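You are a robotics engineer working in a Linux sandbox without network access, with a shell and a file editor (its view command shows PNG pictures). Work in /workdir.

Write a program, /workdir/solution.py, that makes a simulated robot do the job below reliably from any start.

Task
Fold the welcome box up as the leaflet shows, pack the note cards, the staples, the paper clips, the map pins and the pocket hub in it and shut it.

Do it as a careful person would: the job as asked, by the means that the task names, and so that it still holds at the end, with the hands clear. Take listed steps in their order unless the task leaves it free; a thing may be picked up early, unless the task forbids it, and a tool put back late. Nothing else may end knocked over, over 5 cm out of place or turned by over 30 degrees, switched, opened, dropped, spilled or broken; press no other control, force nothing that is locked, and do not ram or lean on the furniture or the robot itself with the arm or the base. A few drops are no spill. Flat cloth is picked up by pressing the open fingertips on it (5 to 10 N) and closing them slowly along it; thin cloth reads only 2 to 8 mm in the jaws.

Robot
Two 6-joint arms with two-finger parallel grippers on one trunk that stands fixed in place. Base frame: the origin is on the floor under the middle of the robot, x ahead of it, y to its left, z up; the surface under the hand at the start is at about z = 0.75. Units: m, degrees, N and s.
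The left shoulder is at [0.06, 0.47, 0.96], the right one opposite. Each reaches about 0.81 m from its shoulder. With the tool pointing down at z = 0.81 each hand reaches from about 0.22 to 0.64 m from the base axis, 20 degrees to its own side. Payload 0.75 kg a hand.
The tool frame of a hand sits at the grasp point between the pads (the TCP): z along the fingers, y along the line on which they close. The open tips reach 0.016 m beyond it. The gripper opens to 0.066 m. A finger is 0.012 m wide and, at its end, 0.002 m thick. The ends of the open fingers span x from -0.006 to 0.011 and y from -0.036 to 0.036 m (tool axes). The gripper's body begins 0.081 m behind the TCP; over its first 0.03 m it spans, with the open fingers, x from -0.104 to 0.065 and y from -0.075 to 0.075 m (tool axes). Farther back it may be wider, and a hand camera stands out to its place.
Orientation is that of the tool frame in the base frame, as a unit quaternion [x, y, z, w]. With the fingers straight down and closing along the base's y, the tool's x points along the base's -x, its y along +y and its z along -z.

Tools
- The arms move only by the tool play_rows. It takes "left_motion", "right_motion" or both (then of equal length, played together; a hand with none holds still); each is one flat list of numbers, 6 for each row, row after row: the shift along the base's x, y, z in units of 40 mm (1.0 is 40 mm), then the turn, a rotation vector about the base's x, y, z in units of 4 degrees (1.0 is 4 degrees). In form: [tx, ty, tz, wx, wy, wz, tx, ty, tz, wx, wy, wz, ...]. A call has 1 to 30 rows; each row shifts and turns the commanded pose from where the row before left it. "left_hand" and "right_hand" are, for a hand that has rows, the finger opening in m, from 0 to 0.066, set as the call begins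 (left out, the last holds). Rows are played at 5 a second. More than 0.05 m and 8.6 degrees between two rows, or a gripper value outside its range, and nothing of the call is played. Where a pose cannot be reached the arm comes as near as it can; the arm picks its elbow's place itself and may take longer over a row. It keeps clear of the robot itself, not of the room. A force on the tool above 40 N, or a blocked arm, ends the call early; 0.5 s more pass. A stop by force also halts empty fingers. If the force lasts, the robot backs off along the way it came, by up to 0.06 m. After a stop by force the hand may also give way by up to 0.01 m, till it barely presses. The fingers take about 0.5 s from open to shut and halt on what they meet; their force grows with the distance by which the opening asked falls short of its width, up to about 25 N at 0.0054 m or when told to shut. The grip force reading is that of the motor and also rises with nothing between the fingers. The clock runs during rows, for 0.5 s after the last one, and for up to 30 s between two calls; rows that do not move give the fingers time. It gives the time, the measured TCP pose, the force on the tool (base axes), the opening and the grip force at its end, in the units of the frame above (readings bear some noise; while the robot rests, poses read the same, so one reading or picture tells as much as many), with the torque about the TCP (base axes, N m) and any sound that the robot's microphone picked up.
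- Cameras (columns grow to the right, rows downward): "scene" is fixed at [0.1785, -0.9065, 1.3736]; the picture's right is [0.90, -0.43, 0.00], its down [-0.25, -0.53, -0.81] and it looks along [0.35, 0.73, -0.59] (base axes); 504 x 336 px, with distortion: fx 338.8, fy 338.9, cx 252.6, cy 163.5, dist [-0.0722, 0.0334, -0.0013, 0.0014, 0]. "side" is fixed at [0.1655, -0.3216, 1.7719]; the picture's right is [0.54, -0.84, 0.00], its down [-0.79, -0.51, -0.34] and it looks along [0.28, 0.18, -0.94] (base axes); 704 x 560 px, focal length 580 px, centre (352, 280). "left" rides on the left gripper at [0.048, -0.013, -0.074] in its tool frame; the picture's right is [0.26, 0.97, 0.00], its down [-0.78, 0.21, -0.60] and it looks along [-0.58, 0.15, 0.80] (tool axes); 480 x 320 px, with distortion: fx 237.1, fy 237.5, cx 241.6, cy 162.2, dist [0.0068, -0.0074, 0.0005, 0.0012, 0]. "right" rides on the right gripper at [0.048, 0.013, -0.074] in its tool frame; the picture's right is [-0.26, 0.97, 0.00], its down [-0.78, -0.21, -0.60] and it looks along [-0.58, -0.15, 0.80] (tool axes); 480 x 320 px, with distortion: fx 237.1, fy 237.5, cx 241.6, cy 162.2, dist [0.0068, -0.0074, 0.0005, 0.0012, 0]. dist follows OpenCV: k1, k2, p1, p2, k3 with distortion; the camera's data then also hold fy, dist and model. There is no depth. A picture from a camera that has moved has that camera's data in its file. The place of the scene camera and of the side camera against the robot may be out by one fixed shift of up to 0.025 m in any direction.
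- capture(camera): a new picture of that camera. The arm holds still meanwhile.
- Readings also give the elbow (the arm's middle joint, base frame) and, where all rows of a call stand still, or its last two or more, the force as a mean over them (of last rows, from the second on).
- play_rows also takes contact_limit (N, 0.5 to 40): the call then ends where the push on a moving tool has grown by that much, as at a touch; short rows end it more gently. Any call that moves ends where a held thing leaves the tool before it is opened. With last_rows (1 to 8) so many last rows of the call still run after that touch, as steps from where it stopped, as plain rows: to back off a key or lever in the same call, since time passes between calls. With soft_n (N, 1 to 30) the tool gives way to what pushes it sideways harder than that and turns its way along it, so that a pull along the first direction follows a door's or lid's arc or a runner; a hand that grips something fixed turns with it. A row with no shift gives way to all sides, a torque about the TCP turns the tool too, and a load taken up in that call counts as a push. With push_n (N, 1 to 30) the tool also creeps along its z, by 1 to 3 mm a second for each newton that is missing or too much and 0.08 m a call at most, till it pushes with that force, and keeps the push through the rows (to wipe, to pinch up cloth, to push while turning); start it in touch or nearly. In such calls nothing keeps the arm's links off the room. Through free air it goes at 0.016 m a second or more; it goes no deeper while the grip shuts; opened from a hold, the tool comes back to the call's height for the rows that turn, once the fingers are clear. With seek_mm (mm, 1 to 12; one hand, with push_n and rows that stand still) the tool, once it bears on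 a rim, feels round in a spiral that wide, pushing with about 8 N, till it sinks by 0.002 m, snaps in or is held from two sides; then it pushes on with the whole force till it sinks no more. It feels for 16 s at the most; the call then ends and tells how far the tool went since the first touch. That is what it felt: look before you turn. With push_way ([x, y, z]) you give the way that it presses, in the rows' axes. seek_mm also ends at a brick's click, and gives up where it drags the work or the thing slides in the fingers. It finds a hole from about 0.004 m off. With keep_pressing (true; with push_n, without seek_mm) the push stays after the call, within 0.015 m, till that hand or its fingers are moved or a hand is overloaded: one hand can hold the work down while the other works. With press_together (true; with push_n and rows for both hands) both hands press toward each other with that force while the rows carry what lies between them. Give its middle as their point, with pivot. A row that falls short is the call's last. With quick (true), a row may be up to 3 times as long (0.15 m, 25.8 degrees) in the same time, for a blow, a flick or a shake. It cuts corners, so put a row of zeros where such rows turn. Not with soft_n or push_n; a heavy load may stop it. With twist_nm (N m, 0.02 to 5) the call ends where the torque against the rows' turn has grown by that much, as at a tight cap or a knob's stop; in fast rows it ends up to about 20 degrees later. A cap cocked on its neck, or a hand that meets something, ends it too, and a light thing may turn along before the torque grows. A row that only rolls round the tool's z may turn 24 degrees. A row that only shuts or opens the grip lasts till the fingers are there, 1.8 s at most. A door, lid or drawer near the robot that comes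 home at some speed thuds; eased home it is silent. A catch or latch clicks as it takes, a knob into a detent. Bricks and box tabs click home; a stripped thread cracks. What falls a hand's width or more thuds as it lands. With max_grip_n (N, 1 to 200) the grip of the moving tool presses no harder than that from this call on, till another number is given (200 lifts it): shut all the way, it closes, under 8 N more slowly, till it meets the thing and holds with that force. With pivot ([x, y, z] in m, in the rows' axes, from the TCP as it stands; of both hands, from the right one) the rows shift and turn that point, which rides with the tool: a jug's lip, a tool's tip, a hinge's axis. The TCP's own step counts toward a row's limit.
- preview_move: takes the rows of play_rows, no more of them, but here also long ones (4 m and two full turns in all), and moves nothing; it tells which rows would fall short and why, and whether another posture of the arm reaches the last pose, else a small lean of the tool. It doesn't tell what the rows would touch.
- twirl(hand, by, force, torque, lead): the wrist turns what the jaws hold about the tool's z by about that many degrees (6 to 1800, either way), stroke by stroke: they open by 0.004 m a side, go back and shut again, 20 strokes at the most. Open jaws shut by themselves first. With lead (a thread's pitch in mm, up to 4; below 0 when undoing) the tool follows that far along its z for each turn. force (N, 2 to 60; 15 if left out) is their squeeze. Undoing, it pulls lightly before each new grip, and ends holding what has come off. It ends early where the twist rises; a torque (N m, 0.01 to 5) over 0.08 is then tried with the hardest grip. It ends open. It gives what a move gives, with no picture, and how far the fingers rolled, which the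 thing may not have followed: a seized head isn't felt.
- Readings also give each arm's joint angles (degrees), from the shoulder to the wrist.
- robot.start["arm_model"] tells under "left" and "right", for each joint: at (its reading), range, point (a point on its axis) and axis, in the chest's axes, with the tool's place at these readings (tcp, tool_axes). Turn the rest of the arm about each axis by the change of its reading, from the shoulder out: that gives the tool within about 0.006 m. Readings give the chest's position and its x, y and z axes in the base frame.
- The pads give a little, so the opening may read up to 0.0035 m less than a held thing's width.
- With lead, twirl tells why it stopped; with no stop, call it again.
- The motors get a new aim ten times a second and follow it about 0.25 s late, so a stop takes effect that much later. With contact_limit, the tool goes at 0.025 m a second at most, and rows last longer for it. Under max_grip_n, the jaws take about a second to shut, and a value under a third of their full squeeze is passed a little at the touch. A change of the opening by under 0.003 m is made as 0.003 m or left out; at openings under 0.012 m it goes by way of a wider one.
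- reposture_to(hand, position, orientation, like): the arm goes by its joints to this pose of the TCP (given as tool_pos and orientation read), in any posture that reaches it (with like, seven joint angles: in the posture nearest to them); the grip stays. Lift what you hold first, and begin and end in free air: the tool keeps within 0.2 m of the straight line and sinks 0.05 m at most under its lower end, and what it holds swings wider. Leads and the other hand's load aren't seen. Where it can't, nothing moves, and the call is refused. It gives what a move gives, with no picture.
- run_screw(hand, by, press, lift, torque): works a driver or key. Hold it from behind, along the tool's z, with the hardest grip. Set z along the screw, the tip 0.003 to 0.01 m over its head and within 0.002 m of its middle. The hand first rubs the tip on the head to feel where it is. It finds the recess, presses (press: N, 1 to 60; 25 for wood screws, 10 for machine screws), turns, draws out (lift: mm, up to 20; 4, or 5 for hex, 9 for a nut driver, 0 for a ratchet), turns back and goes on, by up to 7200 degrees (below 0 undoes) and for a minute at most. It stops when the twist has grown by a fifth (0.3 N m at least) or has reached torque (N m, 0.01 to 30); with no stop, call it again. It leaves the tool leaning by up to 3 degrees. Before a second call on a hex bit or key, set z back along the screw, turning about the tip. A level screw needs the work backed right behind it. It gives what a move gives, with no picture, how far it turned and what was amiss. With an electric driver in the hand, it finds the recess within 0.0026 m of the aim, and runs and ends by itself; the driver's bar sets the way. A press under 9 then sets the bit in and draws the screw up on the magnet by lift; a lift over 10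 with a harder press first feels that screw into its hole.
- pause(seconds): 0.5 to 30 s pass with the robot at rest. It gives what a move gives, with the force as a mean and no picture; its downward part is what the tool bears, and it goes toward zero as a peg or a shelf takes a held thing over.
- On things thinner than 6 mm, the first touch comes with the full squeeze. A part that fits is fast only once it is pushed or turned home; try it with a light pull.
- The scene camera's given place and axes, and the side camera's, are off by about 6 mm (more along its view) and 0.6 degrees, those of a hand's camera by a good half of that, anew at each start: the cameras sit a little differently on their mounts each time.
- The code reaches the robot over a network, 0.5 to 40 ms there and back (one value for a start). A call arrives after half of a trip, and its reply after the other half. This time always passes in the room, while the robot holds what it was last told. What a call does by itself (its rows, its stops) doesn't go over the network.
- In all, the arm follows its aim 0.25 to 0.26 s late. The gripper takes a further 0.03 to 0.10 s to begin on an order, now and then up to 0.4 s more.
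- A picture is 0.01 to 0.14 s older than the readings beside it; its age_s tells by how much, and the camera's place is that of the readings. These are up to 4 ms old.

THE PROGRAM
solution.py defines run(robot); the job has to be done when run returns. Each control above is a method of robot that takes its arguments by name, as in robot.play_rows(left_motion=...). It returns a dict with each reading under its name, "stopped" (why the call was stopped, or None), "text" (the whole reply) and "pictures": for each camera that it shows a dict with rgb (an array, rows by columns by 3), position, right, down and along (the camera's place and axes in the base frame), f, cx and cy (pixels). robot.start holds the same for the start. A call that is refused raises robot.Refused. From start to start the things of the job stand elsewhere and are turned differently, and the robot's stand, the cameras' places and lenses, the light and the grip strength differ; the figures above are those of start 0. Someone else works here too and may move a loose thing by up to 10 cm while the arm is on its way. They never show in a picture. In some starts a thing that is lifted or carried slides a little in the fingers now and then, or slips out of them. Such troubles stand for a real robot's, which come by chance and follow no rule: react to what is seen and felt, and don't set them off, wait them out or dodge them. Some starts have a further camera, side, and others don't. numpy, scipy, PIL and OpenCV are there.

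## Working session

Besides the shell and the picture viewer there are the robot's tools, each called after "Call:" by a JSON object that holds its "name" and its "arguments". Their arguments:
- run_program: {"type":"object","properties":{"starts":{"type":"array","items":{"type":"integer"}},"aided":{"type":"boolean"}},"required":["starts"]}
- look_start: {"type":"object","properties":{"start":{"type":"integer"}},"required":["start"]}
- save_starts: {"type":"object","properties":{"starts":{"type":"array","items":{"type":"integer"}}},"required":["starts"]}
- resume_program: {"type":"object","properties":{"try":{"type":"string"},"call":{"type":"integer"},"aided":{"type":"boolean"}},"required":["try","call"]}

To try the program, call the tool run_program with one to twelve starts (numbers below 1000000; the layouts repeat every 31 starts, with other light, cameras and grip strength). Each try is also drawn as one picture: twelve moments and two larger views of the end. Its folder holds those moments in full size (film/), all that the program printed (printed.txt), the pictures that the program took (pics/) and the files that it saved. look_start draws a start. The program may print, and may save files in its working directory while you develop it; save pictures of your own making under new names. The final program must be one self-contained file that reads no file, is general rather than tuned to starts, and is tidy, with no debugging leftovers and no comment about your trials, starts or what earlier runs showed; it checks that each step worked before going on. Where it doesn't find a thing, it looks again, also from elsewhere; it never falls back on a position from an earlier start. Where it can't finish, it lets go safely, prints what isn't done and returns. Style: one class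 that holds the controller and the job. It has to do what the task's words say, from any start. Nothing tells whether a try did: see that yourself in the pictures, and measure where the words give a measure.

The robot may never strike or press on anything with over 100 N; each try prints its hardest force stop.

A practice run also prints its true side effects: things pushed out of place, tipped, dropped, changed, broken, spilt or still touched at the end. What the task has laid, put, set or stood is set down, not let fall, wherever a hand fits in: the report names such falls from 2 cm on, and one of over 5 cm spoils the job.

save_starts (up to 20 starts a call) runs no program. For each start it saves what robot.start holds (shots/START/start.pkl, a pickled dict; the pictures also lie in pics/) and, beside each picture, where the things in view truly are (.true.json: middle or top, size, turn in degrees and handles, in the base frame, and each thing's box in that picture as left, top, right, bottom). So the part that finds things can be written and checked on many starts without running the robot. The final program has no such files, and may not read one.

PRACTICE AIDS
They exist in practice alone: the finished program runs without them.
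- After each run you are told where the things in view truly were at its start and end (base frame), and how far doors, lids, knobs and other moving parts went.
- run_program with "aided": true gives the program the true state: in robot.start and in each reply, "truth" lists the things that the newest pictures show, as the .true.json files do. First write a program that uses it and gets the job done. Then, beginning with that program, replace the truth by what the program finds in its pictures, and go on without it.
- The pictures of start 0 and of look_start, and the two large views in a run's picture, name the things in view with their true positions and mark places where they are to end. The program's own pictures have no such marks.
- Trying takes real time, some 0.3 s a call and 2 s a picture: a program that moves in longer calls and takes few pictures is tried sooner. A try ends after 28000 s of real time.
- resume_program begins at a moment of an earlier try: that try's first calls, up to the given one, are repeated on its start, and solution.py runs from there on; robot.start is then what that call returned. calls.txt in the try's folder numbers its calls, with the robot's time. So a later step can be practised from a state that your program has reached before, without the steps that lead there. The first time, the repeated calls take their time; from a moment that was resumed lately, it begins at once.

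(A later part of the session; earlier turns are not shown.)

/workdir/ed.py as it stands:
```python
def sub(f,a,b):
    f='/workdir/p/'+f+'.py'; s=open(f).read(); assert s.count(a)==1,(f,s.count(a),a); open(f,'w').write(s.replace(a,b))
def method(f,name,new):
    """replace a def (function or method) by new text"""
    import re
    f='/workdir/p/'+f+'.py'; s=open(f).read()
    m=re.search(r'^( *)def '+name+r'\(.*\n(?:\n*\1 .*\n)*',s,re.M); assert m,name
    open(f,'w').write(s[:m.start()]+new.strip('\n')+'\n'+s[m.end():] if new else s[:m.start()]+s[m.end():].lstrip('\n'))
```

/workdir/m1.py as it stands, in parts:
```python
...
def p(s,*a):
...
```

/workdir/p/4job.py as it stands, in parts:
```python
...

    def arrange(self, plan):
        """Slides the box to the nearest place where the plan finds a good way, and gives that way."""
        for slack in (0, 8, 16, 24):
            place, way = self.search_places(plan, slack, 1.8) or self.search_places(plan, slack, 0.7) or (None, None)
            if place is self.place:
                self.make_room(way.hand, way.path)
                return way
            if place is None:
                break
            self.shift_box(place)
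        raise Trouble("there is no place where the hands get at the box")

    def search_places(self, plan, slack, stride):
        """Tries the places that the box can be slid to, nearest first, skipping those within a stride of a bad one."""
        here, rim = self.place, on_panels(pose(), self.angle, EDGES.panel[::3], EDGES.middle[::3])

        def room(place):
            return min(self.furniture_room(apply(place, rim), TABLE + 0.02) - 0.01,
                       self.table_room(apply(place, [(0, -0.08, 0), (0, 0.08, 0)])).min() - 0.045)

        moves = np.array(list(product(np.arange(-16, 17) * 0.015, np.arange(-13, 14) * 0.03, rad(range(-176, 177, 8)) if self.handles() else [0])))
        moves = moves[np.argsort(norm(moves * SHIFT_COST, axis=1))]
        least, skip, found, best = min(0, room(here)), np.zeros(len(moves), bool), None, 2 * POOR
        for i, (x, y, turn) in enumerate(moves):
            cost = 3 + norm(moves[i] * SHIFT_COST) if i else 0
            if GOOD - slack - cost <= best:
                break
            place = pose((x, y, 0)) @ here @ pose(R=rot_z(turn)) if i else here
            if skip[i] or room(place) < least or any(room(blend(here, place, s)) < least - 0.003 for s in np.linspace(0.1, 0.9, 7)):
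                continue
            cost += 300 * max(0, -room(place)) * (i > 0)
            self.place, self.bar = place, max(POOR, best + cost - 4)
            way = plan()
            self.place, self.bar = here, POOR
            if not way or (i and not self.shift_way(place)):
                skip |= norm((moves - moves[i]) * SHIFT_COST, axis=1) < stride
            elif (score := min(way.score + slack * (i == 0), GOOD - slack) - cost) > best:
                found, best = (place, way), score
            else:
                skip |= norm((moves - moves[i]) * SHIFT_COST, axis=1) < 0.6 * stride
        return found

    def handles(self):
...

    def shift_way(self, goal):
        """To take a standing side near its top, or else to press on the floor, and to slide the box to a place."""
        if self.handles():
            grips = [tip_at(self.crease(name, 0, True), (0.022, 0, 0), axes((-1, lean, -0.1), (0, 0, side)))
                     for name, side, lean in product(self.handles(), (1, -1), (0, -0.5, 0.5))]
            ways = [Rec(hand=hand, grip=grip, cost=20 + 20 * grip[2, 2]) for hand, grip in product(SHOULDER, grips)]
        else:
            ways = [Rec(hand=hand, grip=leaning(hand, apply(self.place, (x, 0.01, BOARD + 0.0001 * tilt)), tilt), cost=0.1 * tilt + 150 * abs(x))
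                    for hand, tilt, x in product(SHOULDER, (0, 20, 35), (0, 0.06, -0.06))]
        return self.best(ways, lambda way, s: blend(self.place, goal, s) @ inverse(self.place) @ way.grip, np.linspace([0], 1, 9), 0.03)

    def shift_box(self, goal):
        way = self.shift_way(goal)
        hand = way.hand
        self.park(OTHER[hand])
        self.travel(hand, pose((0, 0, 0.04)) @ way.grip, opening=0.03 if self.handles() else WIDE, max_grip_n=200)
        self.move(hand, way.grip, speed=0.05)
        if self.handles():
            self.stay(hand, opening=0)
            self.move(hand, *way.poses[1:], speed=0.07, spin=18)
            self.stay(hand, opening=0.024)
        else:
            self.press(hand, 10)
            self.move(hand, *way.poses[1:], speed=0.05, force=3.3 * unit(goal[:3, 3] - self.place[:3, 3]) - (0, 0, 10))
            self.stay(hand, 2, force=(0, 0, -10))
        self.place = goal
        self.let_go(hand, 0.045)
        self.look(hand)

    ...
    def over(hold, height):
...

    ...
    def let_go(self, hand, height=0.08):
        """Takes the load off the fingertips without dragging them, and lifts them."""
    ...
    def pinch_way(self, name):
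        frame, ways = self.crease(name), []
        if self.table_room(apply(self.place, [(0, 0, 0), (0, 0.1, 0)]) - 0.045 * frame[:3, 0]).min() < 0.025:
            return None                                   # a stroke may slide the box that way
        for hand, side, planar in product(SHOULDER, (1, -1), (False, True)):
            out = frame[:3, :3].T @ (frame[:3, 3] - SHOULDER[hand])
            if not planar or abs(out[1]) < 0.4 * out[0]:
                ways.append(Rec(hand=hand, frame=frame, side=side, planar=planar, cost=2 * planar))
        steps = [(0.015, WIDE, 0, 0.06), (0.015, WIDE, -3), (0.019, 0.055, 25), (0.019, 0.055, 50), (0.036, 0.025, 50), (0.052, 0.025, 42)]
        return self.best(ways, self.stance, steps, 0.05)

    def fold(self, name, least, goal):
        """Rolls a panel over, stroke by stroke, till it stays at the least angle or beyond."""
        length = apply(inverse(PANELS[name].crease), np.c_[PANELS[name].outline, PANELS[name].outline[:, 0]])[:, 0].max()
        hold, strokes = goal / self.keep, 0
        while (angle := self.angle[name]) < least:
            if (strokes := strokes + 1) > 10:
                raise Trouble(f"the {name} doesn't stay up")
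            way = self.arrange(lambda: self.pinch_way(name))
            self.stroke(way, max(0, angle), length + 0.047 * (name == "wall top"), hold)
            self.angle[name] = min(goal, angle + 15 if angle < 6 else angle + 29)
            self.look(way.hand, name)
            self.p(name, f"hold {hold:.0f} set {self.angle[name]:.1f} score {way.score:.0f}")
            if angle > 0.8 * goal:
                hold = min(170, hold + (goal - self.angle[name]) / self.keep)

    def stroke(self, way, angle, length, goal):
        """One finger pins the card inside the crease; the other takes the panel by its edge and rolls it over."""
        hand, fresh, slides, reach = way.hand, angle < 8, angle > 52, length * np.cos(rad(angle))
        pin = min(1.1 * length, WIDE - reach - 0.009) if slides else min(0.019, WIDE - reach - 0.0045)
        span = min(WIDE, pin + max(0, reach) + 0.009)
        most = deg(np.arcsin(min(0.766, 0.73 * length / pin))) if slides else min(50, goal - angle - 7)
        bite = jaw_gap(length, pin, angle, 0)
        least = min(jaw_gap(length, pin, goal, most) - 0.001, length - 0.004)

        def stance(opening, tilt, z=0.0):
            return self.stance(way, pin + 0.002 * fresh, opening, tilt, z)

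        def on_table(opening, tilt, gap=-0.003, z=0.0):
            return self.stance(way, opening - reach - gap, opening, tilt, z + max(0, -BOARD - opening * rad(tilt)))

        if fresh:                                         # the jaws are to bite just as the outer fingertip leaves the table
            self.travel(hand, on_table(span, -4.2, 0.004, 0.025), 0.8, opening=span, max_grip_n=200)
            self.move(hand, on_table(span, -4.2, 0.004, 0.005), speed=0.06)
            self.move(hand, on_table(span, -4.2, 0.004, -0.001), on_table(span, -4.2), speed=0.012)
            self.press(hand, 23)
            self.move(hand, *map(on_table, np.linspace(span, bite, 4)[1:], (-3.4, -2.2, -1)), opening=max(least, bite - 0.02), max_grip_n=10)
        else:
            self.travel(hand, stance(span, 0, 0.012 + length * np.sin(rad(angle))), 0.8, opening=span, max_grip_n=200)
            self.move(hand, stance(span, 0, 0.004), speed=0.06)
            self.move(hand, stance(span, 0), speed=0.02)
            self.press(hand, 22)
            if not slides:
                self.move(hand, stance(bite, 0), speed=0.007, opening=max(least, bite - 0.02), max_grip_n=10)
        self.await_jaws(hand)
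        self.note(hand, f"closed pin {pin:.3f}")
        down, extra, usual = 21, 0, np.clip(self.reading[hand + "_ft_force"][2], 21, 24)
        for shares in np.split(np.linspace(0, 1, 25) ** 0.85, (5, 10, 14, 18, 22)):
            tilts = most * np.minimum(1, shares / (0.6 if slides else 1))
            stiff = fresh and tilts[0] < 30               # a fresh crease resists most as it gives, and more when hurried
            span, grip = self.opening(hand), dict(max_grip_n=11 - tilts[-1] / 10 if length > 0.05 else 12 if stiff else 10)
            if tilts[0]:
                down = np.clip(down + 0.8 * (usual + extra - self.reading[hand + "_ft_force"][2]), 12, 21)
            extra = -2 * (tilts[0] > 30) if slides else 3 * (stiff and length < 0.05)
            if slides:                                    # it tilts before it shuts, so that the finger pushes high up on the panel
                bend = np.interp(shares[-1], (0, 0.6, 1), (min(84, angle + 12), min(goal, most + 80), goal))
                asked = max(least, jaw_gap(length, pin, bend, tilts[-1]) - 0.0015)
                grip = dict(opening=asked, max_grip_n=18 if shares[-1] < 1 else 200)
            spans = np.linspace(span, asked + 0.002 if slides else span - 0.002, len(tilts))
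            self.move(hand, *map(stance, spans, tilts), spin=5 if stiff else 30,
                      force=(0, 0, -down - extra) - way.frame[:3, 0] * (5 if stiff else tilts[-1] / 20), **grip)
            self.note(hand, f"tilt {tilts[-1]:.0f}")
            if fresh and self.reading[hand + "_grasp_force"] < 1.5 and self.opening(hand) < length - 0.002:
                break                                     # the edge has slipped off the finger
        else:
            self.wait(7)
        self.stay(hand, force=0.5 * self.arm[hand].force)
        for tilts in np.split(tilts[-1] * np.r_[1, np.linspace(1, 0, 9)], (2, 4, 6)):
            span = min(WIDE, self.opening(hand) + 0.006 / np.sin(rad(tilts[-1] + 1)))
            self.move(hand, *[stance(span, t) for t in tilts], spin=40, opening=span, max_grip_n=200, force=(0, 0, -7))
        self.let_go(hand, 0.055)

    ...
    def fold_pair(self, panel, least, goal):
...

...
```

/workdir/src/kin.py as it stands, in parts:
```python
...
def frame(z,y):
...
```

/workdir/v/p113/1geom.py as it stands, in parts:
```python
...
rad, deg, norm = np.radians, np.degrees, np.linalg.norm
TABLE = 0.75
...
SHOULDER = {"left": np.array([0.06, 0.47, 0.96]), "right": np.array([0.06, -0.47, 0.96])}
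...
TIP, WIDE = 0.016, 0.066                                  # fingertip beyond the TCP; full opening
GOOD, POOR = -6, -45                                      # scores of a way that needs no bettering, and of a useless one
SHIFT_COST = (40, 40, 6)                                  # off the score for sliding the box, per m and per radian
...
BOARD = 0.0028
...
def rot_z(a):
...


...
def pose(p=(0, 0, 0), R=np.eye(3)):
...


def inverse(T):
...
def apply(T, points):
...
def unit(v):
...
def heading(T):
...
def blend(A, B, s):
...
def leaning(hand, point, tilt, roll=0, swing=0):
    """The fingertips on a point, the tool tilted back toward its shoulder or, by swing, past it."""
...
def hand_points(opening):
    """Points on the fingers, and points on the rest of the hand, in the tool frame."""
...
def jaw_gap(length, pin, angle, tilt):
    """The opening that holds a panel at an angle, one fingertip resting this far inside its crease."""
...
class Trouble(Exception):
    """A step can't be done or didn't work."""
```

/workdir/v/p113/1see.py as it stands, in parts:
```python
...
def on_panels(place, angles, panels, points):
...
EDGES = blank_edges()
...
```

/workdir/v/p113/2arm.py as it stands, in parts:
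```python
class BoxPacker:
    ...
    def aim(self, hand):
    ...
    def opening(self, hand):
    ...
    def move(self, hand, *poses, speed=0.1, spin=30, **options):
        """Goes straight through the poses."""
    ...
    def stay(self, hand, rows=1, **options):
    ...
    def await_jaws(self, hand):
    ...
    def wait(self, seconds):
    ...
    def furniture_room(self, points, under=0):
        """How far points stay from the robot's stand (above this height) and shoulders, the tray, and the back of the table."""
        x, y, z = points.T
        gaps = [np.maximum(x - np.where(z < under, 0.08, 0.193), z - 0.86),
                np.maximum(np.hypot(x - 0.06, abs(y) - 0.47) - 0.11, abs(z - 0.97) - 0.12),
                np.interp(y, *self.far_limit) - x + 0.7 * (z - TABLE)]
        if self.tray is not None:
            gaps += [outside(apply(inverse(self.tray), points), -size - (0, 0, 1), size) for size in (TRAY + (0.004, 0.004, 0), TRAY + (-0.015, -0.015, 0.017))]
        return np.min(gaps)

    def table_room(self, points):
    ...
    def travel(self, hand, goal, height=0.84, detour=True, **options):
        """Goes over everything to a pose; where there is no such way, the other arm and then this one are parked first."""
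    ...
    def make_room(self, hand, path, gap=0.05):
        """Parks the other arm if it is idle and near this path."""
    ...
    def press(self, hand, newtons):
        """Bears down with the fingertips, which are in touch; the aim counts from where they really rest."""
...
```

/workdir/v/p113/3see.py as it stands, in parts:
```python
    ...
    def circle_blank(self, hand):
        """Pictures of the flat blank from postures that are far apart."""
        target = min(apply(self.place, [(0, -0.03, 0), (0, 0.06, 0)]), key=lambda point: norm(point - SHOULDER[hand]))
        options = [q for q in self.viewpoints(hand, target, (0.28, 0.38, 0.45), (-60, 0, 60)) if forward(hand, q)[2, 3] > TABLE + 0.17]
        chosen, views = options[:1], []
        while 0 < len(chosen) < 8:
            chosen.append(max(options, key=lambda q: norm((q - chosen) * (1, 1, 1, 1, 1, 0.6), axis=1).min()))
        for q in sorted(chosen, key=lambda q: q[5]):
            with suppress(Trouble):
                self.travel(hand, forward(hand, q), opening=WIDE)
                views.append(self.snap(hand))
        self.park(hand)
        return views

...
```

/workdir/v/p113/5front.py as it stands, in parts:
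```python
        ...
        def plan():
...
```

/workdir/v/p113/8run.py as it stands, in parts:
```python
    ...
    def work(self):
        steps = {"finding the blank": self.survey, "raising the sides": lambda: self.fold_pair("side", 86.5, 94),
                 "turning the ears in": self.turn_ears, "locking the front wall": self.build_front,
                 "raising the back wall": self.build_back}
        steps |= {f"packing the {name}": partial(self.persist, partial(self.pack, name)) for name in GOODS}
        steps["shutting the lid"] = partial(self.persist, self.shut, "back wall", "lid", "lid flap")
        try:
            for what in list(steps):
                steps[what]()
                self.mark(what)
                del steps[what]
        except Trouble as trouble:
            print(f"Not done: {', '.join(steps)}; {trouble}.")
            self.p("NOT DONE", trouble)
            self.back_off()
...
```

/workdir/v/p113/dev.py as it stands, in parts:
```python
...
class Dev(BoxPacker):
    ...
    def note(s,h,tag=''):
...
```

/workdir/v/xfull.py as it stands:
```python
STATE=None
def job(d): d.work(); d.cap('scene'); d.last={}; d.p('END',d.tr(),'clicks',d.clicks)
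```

```bash
cd /workdir; python3 - <<'E'
from ed import *
method('4job','stroke','''    def stroke(self, way, angle, length, goal):
        """One finger pins the card inside the crease; the other takes the panel by its edge and rolls it over."""
        hand, fresh, slides, reach = way.hand, angle < 8, angle > 52, length * np.cos(rad(angle))
        pin = min(1.1 * length, WIDE - reach - 0.009) if slides else min(0.019, WIDE - reach - 0.0045)
        span = min(WIDE, pin + max(0, reach) + 0.009)
        most = deg(np.arcsin(min(0.766, 0.73 * length / pin))) if slides else min(50, goal - angle - 7)
        bite = jaw_gap(length, pin, angle, 0)
        least = min(jaw_gap(length, pin, goal, most) - 0.001, length - 0.004)
        load = 17 if slides else 21

        def stance(opening, tilt, z=0.0):
            return self.stance(way, pin + 0.002 * fresh, opening, tilt, z)

        def on_table(opening, tilt, gap=-0.003, z=0.0):
            return self.stance(way, opening - reach - gap, opening, tilt, z + max(0, -BOARD - opening * rad(tilt)))

        def roll():
            down, extra, usual = load, 0, np.clip(self.reading[hand + "_ft_force"][2], load, load + 3)
            for shares in np.split(np.linspace(0, 1, 25) ** 0.85, (5, 10, 14, 18, 22)):
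                tilts = most * np.minimum(1, shares / (0.6 if slides else 1))
                stiff = fresh and tilts[0] < 30           # a fresh crease resists most as it gives, and more when hurried
                span, grip = self.opening(hand), dict(max_grip_n=11 - tilts[-1] / 10 if length > 0.05 else 12 if stiff else 10)
                if tilts[0]:
                    down = np.clip(down + 0.8 * (usual + extra - self.reading[hand + "_ft_force"][2]), 12, load)
                extra = 3 * (stiff and length < 0.05)
                if slides:                                # it tilts before it shuts, so that the finger pushes high up on the panel
                    bend = np.interp(shares[-1], (0, 0.6, 1), (min(84, angle + 12), min(goal, most + 80), goal))
                    asked = max(least, jaw_gap(length, pin, bend, tilts[-1]) - 0.0015)
                    grip = dict(opening=asked, max_grip_n=18 if shares[-1] < 1 else 200)
                spans = np.linspace(span, asked + 0.002 if slides else span - 0.002, len(tilts))
                self.move(hand, *map(stance, spans, tilts), spin=5 if stiff else 30,
                          force=(0, 0, -down - extra) - way.frame[:3, 0] * (5 if stiff else 0 if slides else tilts[-1] / 20), **grip)
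                self.note(hand, f"tilt {tilts[-1]:.0f}")
                if fresh and self.reading[hand + "_grasp_force"] < 1.5 and self.opening(hand) < length - 0.002:
                    return                                # the edge has slipped off the finger
            self.wait(7)

        if fresh:                                         # the jaws are to bite just as the outer fingertip leaves the table
            self.travel(hand, on_table(span, -4.2, 0.004, 0.025), 0.8, opening=span, max_grip_n=200)
            self.move(hand, on_table(span, -4.2, 0.004, 0.005), speed=0.06)
            self.move(hand, on_table(span, -4.2, 0.004, -0.001), on_table(span, -4.2), speed=0.012)
            self.press(hand, load + 2)
            self.move(hand, *map(on_table, np.linspace(span, bite, 4)[1:], (-3.4, -2.2, -1)), opening=max(least, bite - 0.02), max_grip_n=10)
        else:
            self.travel(hand, stance(span, 0, 0.012 + length * np.sin(rad(angle))), 0.8, opening=span, max_grip_n=200)
            self.move(hand, stance(span, 0, 0.004), speed=0.06)
            self.move(hand, stance(span, 0), speed=0.02)
            self.press(hand, load + 1)
            if not slides:
                self.move(hand, stance(bite, 0), speed=0.007, opening=max(least, bite - 0.02), max_grip_n=10)
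        self.await_jaws(hand)
        self.note(hand, f"closed pin {pin:.3f}")
        with suppress(Trouble):                           # a stop only ends the stroke early
            roll()
        x, _, z = way.frame[:3, :3].T @ self.aim(hand)[:3, 2]
        self.stay(hand, force=0.5 * self.arm[hand].force)
        for tilts in np.split(deg(abs(np.arctan2(x, -z))) * np.r_[1, np.linspace(1, 0, 9)], (2, 4, 6)):
            span = min(WIDE, self.opening(hand) + 0.006 / np.sin(rad(tilts[-1] + 1)))
            self.move(hand, *[stance(span, t) for t in tilts], spin=40, opening=span, max_grip_n=200, force=(0, 0, -7))
        self.let_go(hand, 0.055)
''')
sub('4job','length + 0.047 * (name == "wall top"), hold)','length + 0.047 * (name == "wall top"), 134 if "side" in name and angle < 63 else hold)')
sub('4job','(0.036, 0.025, 50), (0.052, 0.025, 42)]','(0.04, 0.025, 50), (0.057, 0.025, 46)]')
sub('4job','rad(range(-176, 177, 8)) if self.handles() else [0])))','rad(range(-176, 177, 8) if self.handles() else range(-32, 33, 8)))))')
sub('4job','''            self.press(hand, 10)
            self.move(hand, *way.poses[1:], speed=0.05, force=3.3 * unit(goal[:3, 3] - self.place[:3, 3]) - (0, 0, 10))
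            self.stay(hand, 2, force=(0, 0, -10))
''','''            shift = goal[:3, 3] - self.place[:3, 3]
            self.press(hand, 16)
            self.move(hand, *way.poses[1:], speed=0.04, spin=10, force=5.3 * shift / (norm(shift) + 0.005) - (0, 0, 16))
            self.stay(hand, 2, force=(0, 0, -16))
''')
sub('2arm','''                np.interp(y, *self.far_limit) - x + 0.7 * (z - TABLE)]''','''                np.minimum(np.interp(y, *self.far_limit) - x, y + 0.7) + 0.7 * (z - TABLE)]''')
sub('2arm','and the back of the table.','and the far parts of the table.')
sub('8run','fold_pair("side", 86.5, 94)','fold_pair("side", 86.5, 92)')
sub('8run','''                with suppress(Trouble):
                    self.move(hand, self.aim(hand) @ pose((0, 0, -0.05)), speed=0.05)
''','''                back = self.aim(hand) @ pose((0, 0, -0.05))
                gap = self.furniture_room(apply(back, hand_points(WIDE)[1]))
                with suppress(Trouble):
                    self.move(hand, pose((np.clip(0.01 - gap, 0, 0.06) * (back[0, 3] < 0.42), 0, 0)) @ back, speed=0.05)
''')
E
cat > p/x.py <<'E'
STATE=('115_start89',48)
def job(d):
    for x,y,t in ((0,0,-24),(-.03,0,16),(0.03,-0.03,-16),(-.06,.03,0)): d.shift_box(pose((x,y,0))@d.place@pose(R=rot_z(rad(t))))
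E
./mk
```

```text
(no output)
```

Call:
{"name": "resume_program", "arguments": {"try": "115_start89", "call": 48, "aided": true}}

```text
start 89: the program ran to its end; ended at 221 s after 41 calls; force stops 0; side effects: none; picture: runs/116_start89/film.png
truly, at the start (base frame, m): welcome box middle [0.397, -0.236, 0.751], turned -168.0 degrees; note cards middle [0.43, 0.074, 0.763], turned -171.0 degrees; welcome box inside top [0.397, -0.237, 0.753], turned -168.0 degrees; staples middle [0.449, 0.163, 0.762], turned -86.0 degrees; paper clips middle [0.384, 0.154, 0.764], turned -81.0 degrees; map pins middle [0.443, 0.26, 0.764], turned -88.0 degrees; pocket hub middle [0.376, 0.251, 0.762], turned -82.0 degrees; welcome box front wall middle [0.375, -0.132, 0.751], turned to -0.0 degrees (shut 90.0, open 0.0); welcome box wall top middle [0.369, -0.105, 0.751], turned to -0.0 degrees (shut 90.0, open 0.0); welcome box inner wall middle [0.364, -0.079, 0.751], turned to 0.0 degrees (shut 90.0, open 0.0); goods tray middle [0.42, 0.172, 0.754], turned -174.0 degrees; welcome box right front ear middle [0.252, -0.157, 0.751], turned to -0.0 degrees (shut 90.0, open 0.0); welcome box right side middle [0.274, -0.262, 0.751], turned to 0.0 degrees (shut 90.0, open 0.0); welcome box left front ear middle [0.497, -0.105, 0.751], turned to -0.0 degrees (shut 90.0, open 0.0); welcome box left side middle [0.52, -0.21, 0.751], turned to 0.0 degrees (shut 90.0, open 0.0); welcome box back wall middle [0.419, -0.339, 0.751], turned to -0.0 degrees (shut 90.0, open 0.0)
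truly, at the end (base frame, m): welcome box middle [0.349, -0.228, 0.752], turned -169.0 degrees; note cards middle [0.43, 0.074, 0.763], turned -171.0 degrees; welcome box inside top [0.35, -0.229, 0.753], turned -169.0 degrees; staples middle [0.449, 0.163, 0.762], turned -86.0 degrees; paper clips middle [0.384, 0.154, 0.764], turned -81.0 degrees; map pins middle [0.443, 0.26, 0.764], turned -88.0 degrees; pocket hub middle [0.376, 0.251, 0.762], turned -82.0 degrees; welcome box back wall middle [0.37, -0.332, 0.752], turned to 0.0 degrees (shut 90.0, open 0.0); welcome box front wall middle [0.329, -0.124, 0.752], turned to 0.2 degrees (shut 90.0, open 0.0); welcome box left side middle [0.473, -0.203, 0.752], turned to 0.0 degrees (shut 90.0, open 0.0); welcome box right side middle [0.226, -0.253, 0.752], turned to 0.1 degrees (shut 90.0, open 0.0); welcome box wall top middle [0.323, -0.097, 0.752], turned to -0.0 degrees (shut 90.0, open 0.0); welcome box left back ear middle [0.493, -0.306, 0.752], turned to 0.1 degrees (shut 90.0, open 0.0); welcome box right back ear middle [0.247, -0.356, 0.752], turned to 0.0 degrees (shut 90.0, open 0.0); welcome box left front ear middle [0.451, -0.098, 0.752], turned to 0.0 degrees (shut 90.0, open 0.0); welcome box inner wall middle [0.318, -0.071, 0.752], turned to -0.0 degrees (shut 90.0, open 0.0)
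truly, parts that move: welcome box front wall turns from 90 (shut) to 0 (open) degrees: -0 at the start, -0 to 0.2 on the way, 0.2 at the end; welcome box wall top turns from 90 (shut) to 0 (open) degrees: -0 at the start, -0 to -0 on the way, -0 at the end; welcome box inner wall turns from 90 (shut) to 0 (open) degrees: 0 at the start, 0 to 0 on the way, -0 at the end; welcome box right front ear turns from 90 (shut) to 0 (open) degrees: -0 at the start, -0 to -0 on the way, 0 at the end; welcome box right side turns from 90 (shut) to 0 (open) degrees: 0 at the start, 0 to 0.1 on the way, 0.1 at the end; welcome box left front ear turns from 90 (shut) to 0 (open) degrees: -0 at the start, -0 to -0 on the way, 0 at the end; welcome box left side turns from 90 (shut) to 0 (open) degrees: 0 at the start, 0 to 0 on the way, 0 at the end; welcome box back wall turns from 90 (shut) to 0 (open) degrees: -0 at the start, -0 to -0 on the way, 0 at the end
```

```bash
cd /workdir; cat runs/116*/out.txt | cut -c1-150
```

```text
shift to [ 0.396 -0.237] 168
59 look r UNSURE 13 0.14 err 21.9 -25.5 -12.9 @ 0.399 -0.234 192 
59 look r  93 0.99 err -0.2 -0.6 -0.1 @ 0.399 -0.234 192 
shift to [ 0.369 -0.235] 208
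69 look r  78 0.97 err 0.0 0.0 0.0 @ 0.38 -0.232 193 
shift to [ 0.409 -0.263] 177
79 look r  90 0.98 err -0.0 -0.5 0.0 @ 0.409 -0.256 189 
shift to [ 0.349 -0.227] 189
89 look r  82 0.97 err -0.1 0.4 0.1 @ 0.349 -0.228 191 
real 77 cpu 3 sim 221.3 calls 89
```

```bash
cd /workdir; python3 - <<'E'
from ed import *
sub('4job','''        else:
            ways = [Rec(hand=hand, grip=leaning(hand, apply(self.place, (x, 0.01, BOARD + 0.0001 * tilt)), tilt), cost=0.1 * tilt + 150 * abs(x))
                    for hand, tilt, x in product(SHOULDER, (0, 20, 35), (0, 0.06, -0.06))]
''','''        else:                                             # the farther off its middle the blank is dragged, the more it turns
            middle, move = np.array([0, 0.055, BOARD]), inverse(self.place) @ goal
            slide = apply(move, middle) - middle
            point = middle + 0.0225 * heading(move) * np.cross(slide, (0, 0, 1)) / (slide @ slide + 1e-6)
            ways = [Rec(hand=hand, grip=leaning(hand, apply(self.place, point + (x, 0, 0.0001 * tilt)), tilt), cost=0.1 * tilt + 150 * abs(x))
                    for hand, tilt, x in product(SHOULDER, (0, 20, 35), (0, 0.06, -0.06)) if (abs(point - middle + (x, 0, 0)) < (0.065, 0.19, 1)).all()]
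''')
sub('4job','''            shift = goal[:3, 3] - self.place[:3, 3]
            self.press(hand, 16)
            self.move(hand, *way.poses[1:], speed=0.04, spin=10, force=5.3 * shift / (norm(shift) + 0.005) - (0, 0, 16))
            self.stay(hand, 2, force=(0, 0, -16))
''','''            self.press(hand, 10)
            self.move(hand, *way.poses[1:], speed=0.05, force=3.3 * unit((way.poses[-1] - way.grip)[:3, 3]) - (0, 0, 10))
            self.stay(hand, 2, force=(0, 0, -10))
''')
sub('4job','or else to press on the floor,','or else to press on the blank,')
E
cat > p/x.py <<'E'
STATE=('115_start89',48)
def job(d):
    for x,y,t in ((-.03,0,-16),(.03,0,16),(0.06,-0.03,-16),(-.06,.03,0),(-.03,0,-24)):
        g=pose((x,y,0))@d.place@pose(R=rot_z(rad(t)))
        if d.shift_way(g): d.shift_box(g)
        else: d.p('no',x,y,t)
E
./mk;  (OMP_NUM_THREADS=1 timeout 1500 python3 m1.py > v/mock.txt 2>&1 &)
```

```text
(no output)
```

Call:
{"name": "resume_program", "arguments": {"try": "115_start89", "call": 48, "aided": true}}

```text
start 89: the program ran to its end; ended at 243 s after 51 calls; force stops 0; side effects: none; picture: runs/117_start89/film.png
truly, at the start (base frame, m): welcome box middle [0.397, -0.236, 0.751], turned -168.0 degrees; note cards middle [0.43, 0.074, 0.763], turned -171.0 degrees; welcome box inside top [0.397, -0.237, 0.753], turned -168.0 degrees; staples middle [0.449, 0.163, 0.762], turned -86.0 degrees; paper clips middle [0.384, 0.154, 0.764], turned -81.0 degrees; map pins middle [0.443, 0.26, 0.764], turned -88.0 degrees; pocket hub middle [0.376, 0.251, 0.762], turned -82.0 degrees; welcome box front wall middle [0.375, -0.132, 0.751], turned to -0.0 degrees (shut 90.0, open 0.0); welcome box wall top middle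 [0.369, -0.105, 0.751], turned to -0.0 degrees (shut 90.0, open 0.0); welcome box inner wall middle [0.364, -0.079, 0.751], turned to 0.0 degrees (shut 90.0, open 0.0); goods tray middle [0.42, 0.172, 0.754], turned -174.0 degrees; welcome box right front ear middle [0.252, -0.157, 0.751], turned to -0.0 degrees (shut 90.0, open 0.0); welcome box right side middle [0.274, -0.262, 0.751], turned to 0.0 degrees (shut 90.0, open 0.0); welcome box left front ear middle [0.497, -0.105, 0.751], turned to -0.0 degrees (shut 90.0, open 0.0); welcome box left side middle [0.52, -0.21, 0.751], turned to 0.0 degrees (shut 90.0, open 0.0); welcome box back wall middle [0.419, -0.339, 0.751], turned to -0.0 degrees (shut 90.0, open 0.0)
truly, at the end (base frame, m): welcome box middle [0.356, -0.213, 0.752], turned 169.0 degrees; note cards middle [0.43, 0.074, 0.763], turned -171.0 degrees; welcome box inside top [0.355, -0.215, 0.753], turned 169.0 degrees; staples middle [0.449, 0.163, 0.762], turned -86.0 degrees; paper clips middle [0.384, 0.154, 0.764], turned -81.0 degrees; map pins middle [0.443, 0.26, 0.764], turned -88.0 degrees; pocket hub middle [0.376, 0.251, 0.762], turned -82.0 degrees; welcome box back wall middle [0.336, -0.317, 0.752], turned to -0.0 degrees (shut 90.0, open 0.0); welcome box left side middle [0.479, -0.237, 0.752], turned to 0.0 degrees (shut 90.0, open 0.0); welcome box left back ear middle [0.459, -0.34, 0.752], turned to 0.0 degrees (shut 90.0, open 0.0); welcome box front wall middle [0.376, -0.109, 0.752], turned to 0.0 degrees (shut 90.0, open 0.0); welcome box right side middle [0.232, -0.189, 0.752], turned to 0.0 degrees (shut 90.0, open 0.0); welcome box right back ear middle [0.213, -0.293, 0.752], turned to 0.0 degrees (shut 90.0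, open 0.0); welcome box wall top middle [0.381, -0.082, 0.751], turned to 0.0 degrees (shut 90.0, open 0.0); welcome box left front ear middle [0.499, -0.131, 0.752], turned to 0.0 degrees (shut 90.0, open 0.0); welcome box lid middle [0.317, -0.416, 0.751], turned to 0.0 degrees (shut 90.0, open 0.0)
truly, parts that move: welcome box front wall turns from 90 (shut) to 0 (open) degrees: -0 at the start, -0 to -0 on the way, 0 at the end; welcome box wall top turns from 90 (shut) to 0 (open) degrees: -0 at the start, -0 to -0 on the way, 0 at the end; welcome box inner wall turns from 90 (shut) to 0 (open) degrees: 0 at the start, 0 to 0 on the way, 0 at the end; welcome box right front ear turns from 90 (shut) to 0 (open) degrees: -0 at the start, -0 to -0 on the way, 0 at the end; welcome box right side turns from 90 (shut) to 0 (open) degrees: 0 at the start, 0 to 0 on the way, 0 at the end; welcome box left front ear turns from 90 (shut) to 0 (open) degrees: -0 at the start, -0 to -0 on the way, 0 at the end; welcome box left side turns from 90 (shut) to 0 (open) degrees: 0 at the start, 0 to 0 on the way, 0 at the end; welcome box back wall turns from 90 (shut) to 0 (open) degrees: -0 at the start, -0 to -0 on the way, -0 at the end
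```

```bash
cd /workdir; cat runs/117*/out.txt | cut -c1-150
```

```text
shift to [ 0.366 -0.237] 176
59 look r  93 0.98 err -0.1 -0.0 0.2 @ 0.352 -0.231 183 
shift to [ 0.381 -0.231] 199
69 look r  76 0.96 err -0.3 -0.0 0.1 @ 0.403 -0.225 191 
shift to [ 0.462 -0.256] 175
79 look r  87 0.98 err -0.3 -0.5 0.0 @ 0.465 -0.253 182 
shift to [ 0.404 -0.224] 182
89 look r  76 0.96 err -0.6 1.0 -0.2 @ 0.411 -0.225 182 
shift to [ 0.38  -0.225] 158
99 look r  99 0.99 err 0.0 -0.6 -0.1 @ 0.356 -0.213 169 
real 99 cpu 3 sim 243.4 calls 99
```

```bash
cd /workdir; pkill -f m1.py; sed -i 's/middle + 0.0225 \* heading/middle + 0.045 * heading/' p/4job.py; OMP_NUM_THREADS=1 timeout 570 python3 m1.py > v/mock.txt 2>&1; ./mm
```

```text
0 sh11 cpu22 ; 1 sh12 F>r15 B>l16 cpu23 ; 2 sh9 E>l16 F>r13 S>l22 P>l16 N>l27 cpu44 ; 3 sh10 cpu28 ; 4 sh10 F>r14 cpu22 ; 5 sh8 F>r18 cpu34 ; 6 sh10 cpu23 ; 7 sh7 F>r13 cpu22 ; 8:(52,-32,163) |B >(48,-29,155) r3 r4 |S >(48,-29,179) r5 r6 >(43,-29,187) r3 >(42,-44,11) r13 |E r3 raise_front/arrange/arrange FAIL there is no place where t T560 cpu50
9 sh10 B>r15 F>r14 cpu22 ; 10 sh8 F>r13 cpu21 ; 11 sh12 F>r13 B>l13 cpu30 ; 12 sh7 F>r15 cpu27 ; 13 sh7 S>r14 cpu20 ; 14 sh7 cpu19 ; 15 sh10 cpu22 ; 16 sh9 cpu27 ; 17 sh9 F>r14 cpu26 ; 18 sh13 cpu27 ; 19 sh8 F>r13 P>l13 cpu25 ; 20 sh9 N>l15 cpu21 ; 21 sh9 F>r16 cpu34 ; 22 sh13 F>r13 F>r13 S>l25 N>r23 cpu37 ; 23 sh10 S>l13 P>l13 cpu26 ; 24 sh8 F>r14 cpu27 ; 25:(40,-27,195) |B r3 >(39,-27,163) r6 |S r3 >(39,-24,179) r12 |E r4 l6 >(33,-15,163) l16 r0 |F >(49,-30,107) r4 >(52,-45,99) r9 >(48,-45,35) r3 lift_lid/arrange/arrange FAIL there is no place where t T1165 cpu40
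26 sh8 F>r14 cpu32 ; 27 sh10 F>r14 N>l21 cpu26 ; 28 sh10 E>l13 F>r15 cpu26 ; 29 sh7 F>r13 N>l13 cpu21 ; 30 sh5 cpu18 ; 
```

```bash
cd /workdir; python3 - <<'E'
from ed import *
method('4job','arrange','''    def arrange(self, plan):
        """Slides the box to the nearest place where the plan finds a good way, and gives that way."""
        for slack in (0, 8, 16, 24, 32):
            found = self.search_places(plan, slack, 1.8) or self.search_places(plan, slack, 0.7)
            if found and found.place is self.place:
                self.make_room(found.way.hand, found.way.path)
                return found.way
            if not found and (far := self.search_places(plan, slack, 1, False)):
                found = self.search_places(lambda: self.free_to(far.place) and self.shift_way(far.place), 24, 1.8)
            if not found or found.place is self.place:
                break
            self.shift_box(found.place)
        raise Trouble("there is no place where the hands get at the box")

    def box_room(self, places):
        """How far the box stays from the furniture and the table's edge at each of these places."""
        rim = on_panels(pose(), self.angle, EDGES.panel[::3], EDGES.middle[::3])
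        return (min(self.furniture_room(apply(place, rim), TABLE + 0.02) - 0.01,
                    self.table_room(apply(place, [(0, -0.08, 0), (0, 0.08, 0)])).min() - 0.045) for place in places)

    def free_to(self, place, direct=True):
        """Tells whether the box is no more cramped at a place, and on the direct way there, than where it is."""
        rooms = self.box_room(blend(self.place, place, s) for s in (0, 1, *np.linspace(0.1, 0.9, 7 * direct)))
        least = min(0, next(rooms))
        return next(rooms) >= least and all(room >= least - 0.003 for room in rooms)
''')
method('4job','search_places','''    def search_places(self, plan, slack, stride, direct=True):
        """Tries the places that the box can be slid to, nearest first, skipping those within a stride of a bad one."""
        here, turns = self.place, rad(range(-176, 177, 8) if self.handles() else range(-24, 25, 8))
        moves = np.array(list(product(np.arange(-16, 17) * 0.015, np.arange(-13, 14) * 0.03, turns)))
        costs = 3 * moves.any(1) + norm(moves * SHIFT_COST, axis=1) + 15 * (abs(here[1, 3] + moves[:, 1]) - abs(here[1, 3]))
        skip, found, best = np.zeros(len(moves), bool), None, 2 * POOR
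        for i in np.argsort(costs):
            (x, y, turn), cost, stays = moves[i], costs[i], not moves[i].any()
            if GOOD - slack - cost <= best:
                break
            place = here if stays else pose((x, y, 0)) @ here @ pose(R=rot_z(turn))
            if skip[i] or not (stays or self.free_to(place, direct)):
                continue
            cost += 0 if stays else 300 * max(0, -min(self.box_room([place])))
            bar, self.place, self.bar = self.bar, place, max(POOR, best + cost - 4)
            way = plan()
            self.place, self.bar = here, bar
            if not way or not (stays or not direct or self.shift_way(place)):
                skip |= norm((moves - moves[i]) * SHIFT_COST, axis=1) < stride
            elif (score := min(way.score + slack * stays, GOOD - slack) - cost) > best:
                found, best = Rec(place=place, way=way), score
            else:
                skip |= norm((moves - moves[i]) * SHIFT_COST, axis=1) < 0.6 * stride
        return found
''')
sub('4job','(0.04, 0.025, 50), (0.057, 0.025, 46)]','(0.038, 0.025, 50),\n                 (0.057, 0.025, 46) if "side" in name else (0.05, 0.025, 42)]')
E
OMP_NUM_THREADS=1 timeout 500 python3 m1.py 25 8 2 17 2>&1 | cut -c1-420
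```

```text
25:(40,-27,195) |B r3 >(39,-21,163) r3 |S r3 r7 >(37,-24,179) r10 |E r4 l7 >(34,-12,163) l15 r0 |F >(39,-12,155) r5 >(45,-15,179) r3 >(37,-12,179) r6 r14 |B >(36,-9,163) l11 pins29/0 |M l2 ples10/0 |S >(31,-9,179) l4 lips18/0 |P r16 ards38/0 |N l13  hub29/9 |P r8 |L T1551 cpu32
```

```bash
cd /workdir; pkill -f m1.py; python3 - <<'E'
from ed import *
method('4job','box_room','''    def box_room(self, place, rim):
        """How far the box stays from the furniture and the table's edge at a place."""
        return min(self.furniture_room(apply(place, rim), TABLE + 0.02) - 0.01,
                   self.table_room(apply(place, [(0, -0.08, 0), (0, 0.08, 0)])).min() - 0.045)
''')
method('4job','free_to','''    def free_to(self, place, rim):
        """Tells whether the box is no more cramped on the direct way to a place than where it is."""
        least = min(0, self.box_room(self.place, rim)) - 0.003
        return all(self.box_room(blend(self.place, place, s), rim) >= least for s in (0.5, 0.25, 0.75, 0.12, 0.37, 0.63, 0.88))
''')
method('4job','arrange','''    def arrange(self, plan):
        """Slides the box to the nearest place where the plan finds a good way, if need be in two moves; gives that way."""
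        rim = on_panels(pose(), self.angle, EDGES.panel[::3], EDGES.middle[::3])
        search = partial(self.search_places, rim)
        for slack in (0, 8, 16, 24, 32):
            found = search(plan, slack, 1.8) or search(plan, slack, 0.7)
            if found and found.place is self.place:
                self.make_room(found.way.hand, found.way.path)
                return found.way
            if not found and (far := search(plan, slack, 1, False)):
                found = search(lambda: self.free_to(far.place, rim) and self.shift_way(far.place), 24, 1.8)
            if not found or found.place is self.place:
                break
            self.shift_box(found.place)
        raise Trouble("there is no place where the hands get at the box")
''')
method('4job','search_places','''    def search_places(self, rim, plan, slack, stride, direct=True):
        """Tries the places that the box can be slid to, nearest first, skipping those within a stride of a bad one."""
        here, turns = self.place, rad(range(-176, 177, 8) if self.handles() else range(-24, 25, 8))
        moves = np.array(list(product(np.arange(-16, 17) * 0.015, np.arange(-13, 14) * 0.03, turns)))
        costs = 3 * moves.any(1) + norm(moves * SHIFT_COST, axis=1) + 15 * (abs(here[1, 3] + moves[:, 1]) - abs(here[1, 3]))
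        least, skip, found, best = min(0, self.box_room(here, rim)), np.zeros(len(moves), bool), None, 2 * POOR
        for i in (i for i in np.argsort(costs) if not skip[i]):
            (x, y, turn), stays = moves[i], not moves[i].any()
            if GOOD - slack - costs[i] <= best:
                break
            place = here if stays else pose((x, y, 0)) @ here @ pose(R=rot_z(turn))
            if (room := self.box_room(place, rim)) < least - 0.03:
                skip |= abs(moves - moves[i]) @ (1, 1, 0.3) < least - room
            if room < least or direct and not self.free_to(place, rim):
                continue
            cost = 0 if stays else costs[i] + 300 * max(0, -room)
            self.place, self.bar = place, max(POOR, best + cost - 4)
            way = plan()
            self.place, self.bar = here, POOR
            if not way or direct and not stays and not self.shift_way(place):
                skip |= norm((moves - moves[i]) * SHIFT_COST, axis=1) < stride
            elif (score := min(way.score + slack * stays, GOOD - slack) - cost) > best:
                found, best = Rec(place=place, way=way), score
            else:
                skip |= norm((moves - moves[i]) * SHIFT_COST, axis=1) < 0.6 * stride
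        return found
''')
E
(OMP_NUM_THREADS=1 timeout 1500 python3 m1.py > v/mock.txt 2>&1 &); sleep 560; ./mm
```

```text
0 sh10 cpu21 ; 1 sh10 S>r13 F>r13 cpu19 ; 2 sh9 F>r15 S>l18 N>l27 cpu29 ; 3 sh8 cpu15 ; 4 sh5 cpu14 ; 5 sh10 F>r14 cpu19 ; 6 sh6 F>r13 P>r13 cpu19 ; 7 sh11 cpu21 ; 8 sh12 E>l39 E>l29 F>r19 F>r25 M>r18 P>l18 P>l13 cpu293 ; 9 sh8 B>r15 cpu17 ; 10 sh10 cpu19 ; 11 sh11 F>r13 B>l13 cpu25 ; 12 sh7 cpu14 ; 13 sh6 cpu19 ; 14 sh9 F>r15 cpu28 ; 15 sh8 cpu15 ; 16 sh9 cpu20 ; 17 sh9 cpu22 ; 18 sh9 F>r14 cpu18 ; 19 sh8 F>r14 P>l13 cpu19 ; 20 sh9 E>l13 N>l15 cpu18 ; 21 sh11 cpu25 ; 22 sh12 F>r14 B>l15 S>l22 N>r24 cpu28 ; 23 sh8 S>l16 cpu16 ; 24 sh9 cpu21 ; 25 sh8 E>l15 F>r14 P>r16 N>l13 cpu21 ; 26 sh6 F>r13 cpu20 ; 27 sh8 cpu18 ; 28 sh11 F>r15 cpu21 ; 29 sh7 F>r13 cpu19 ; 30 sh8 cpu16 ; 
```

```bash
cd /workdir; cp v/xfull.py p/x.py; ./mk; rm -rf v/p117; cp -r p v/p117
```

```text
(no output)
```

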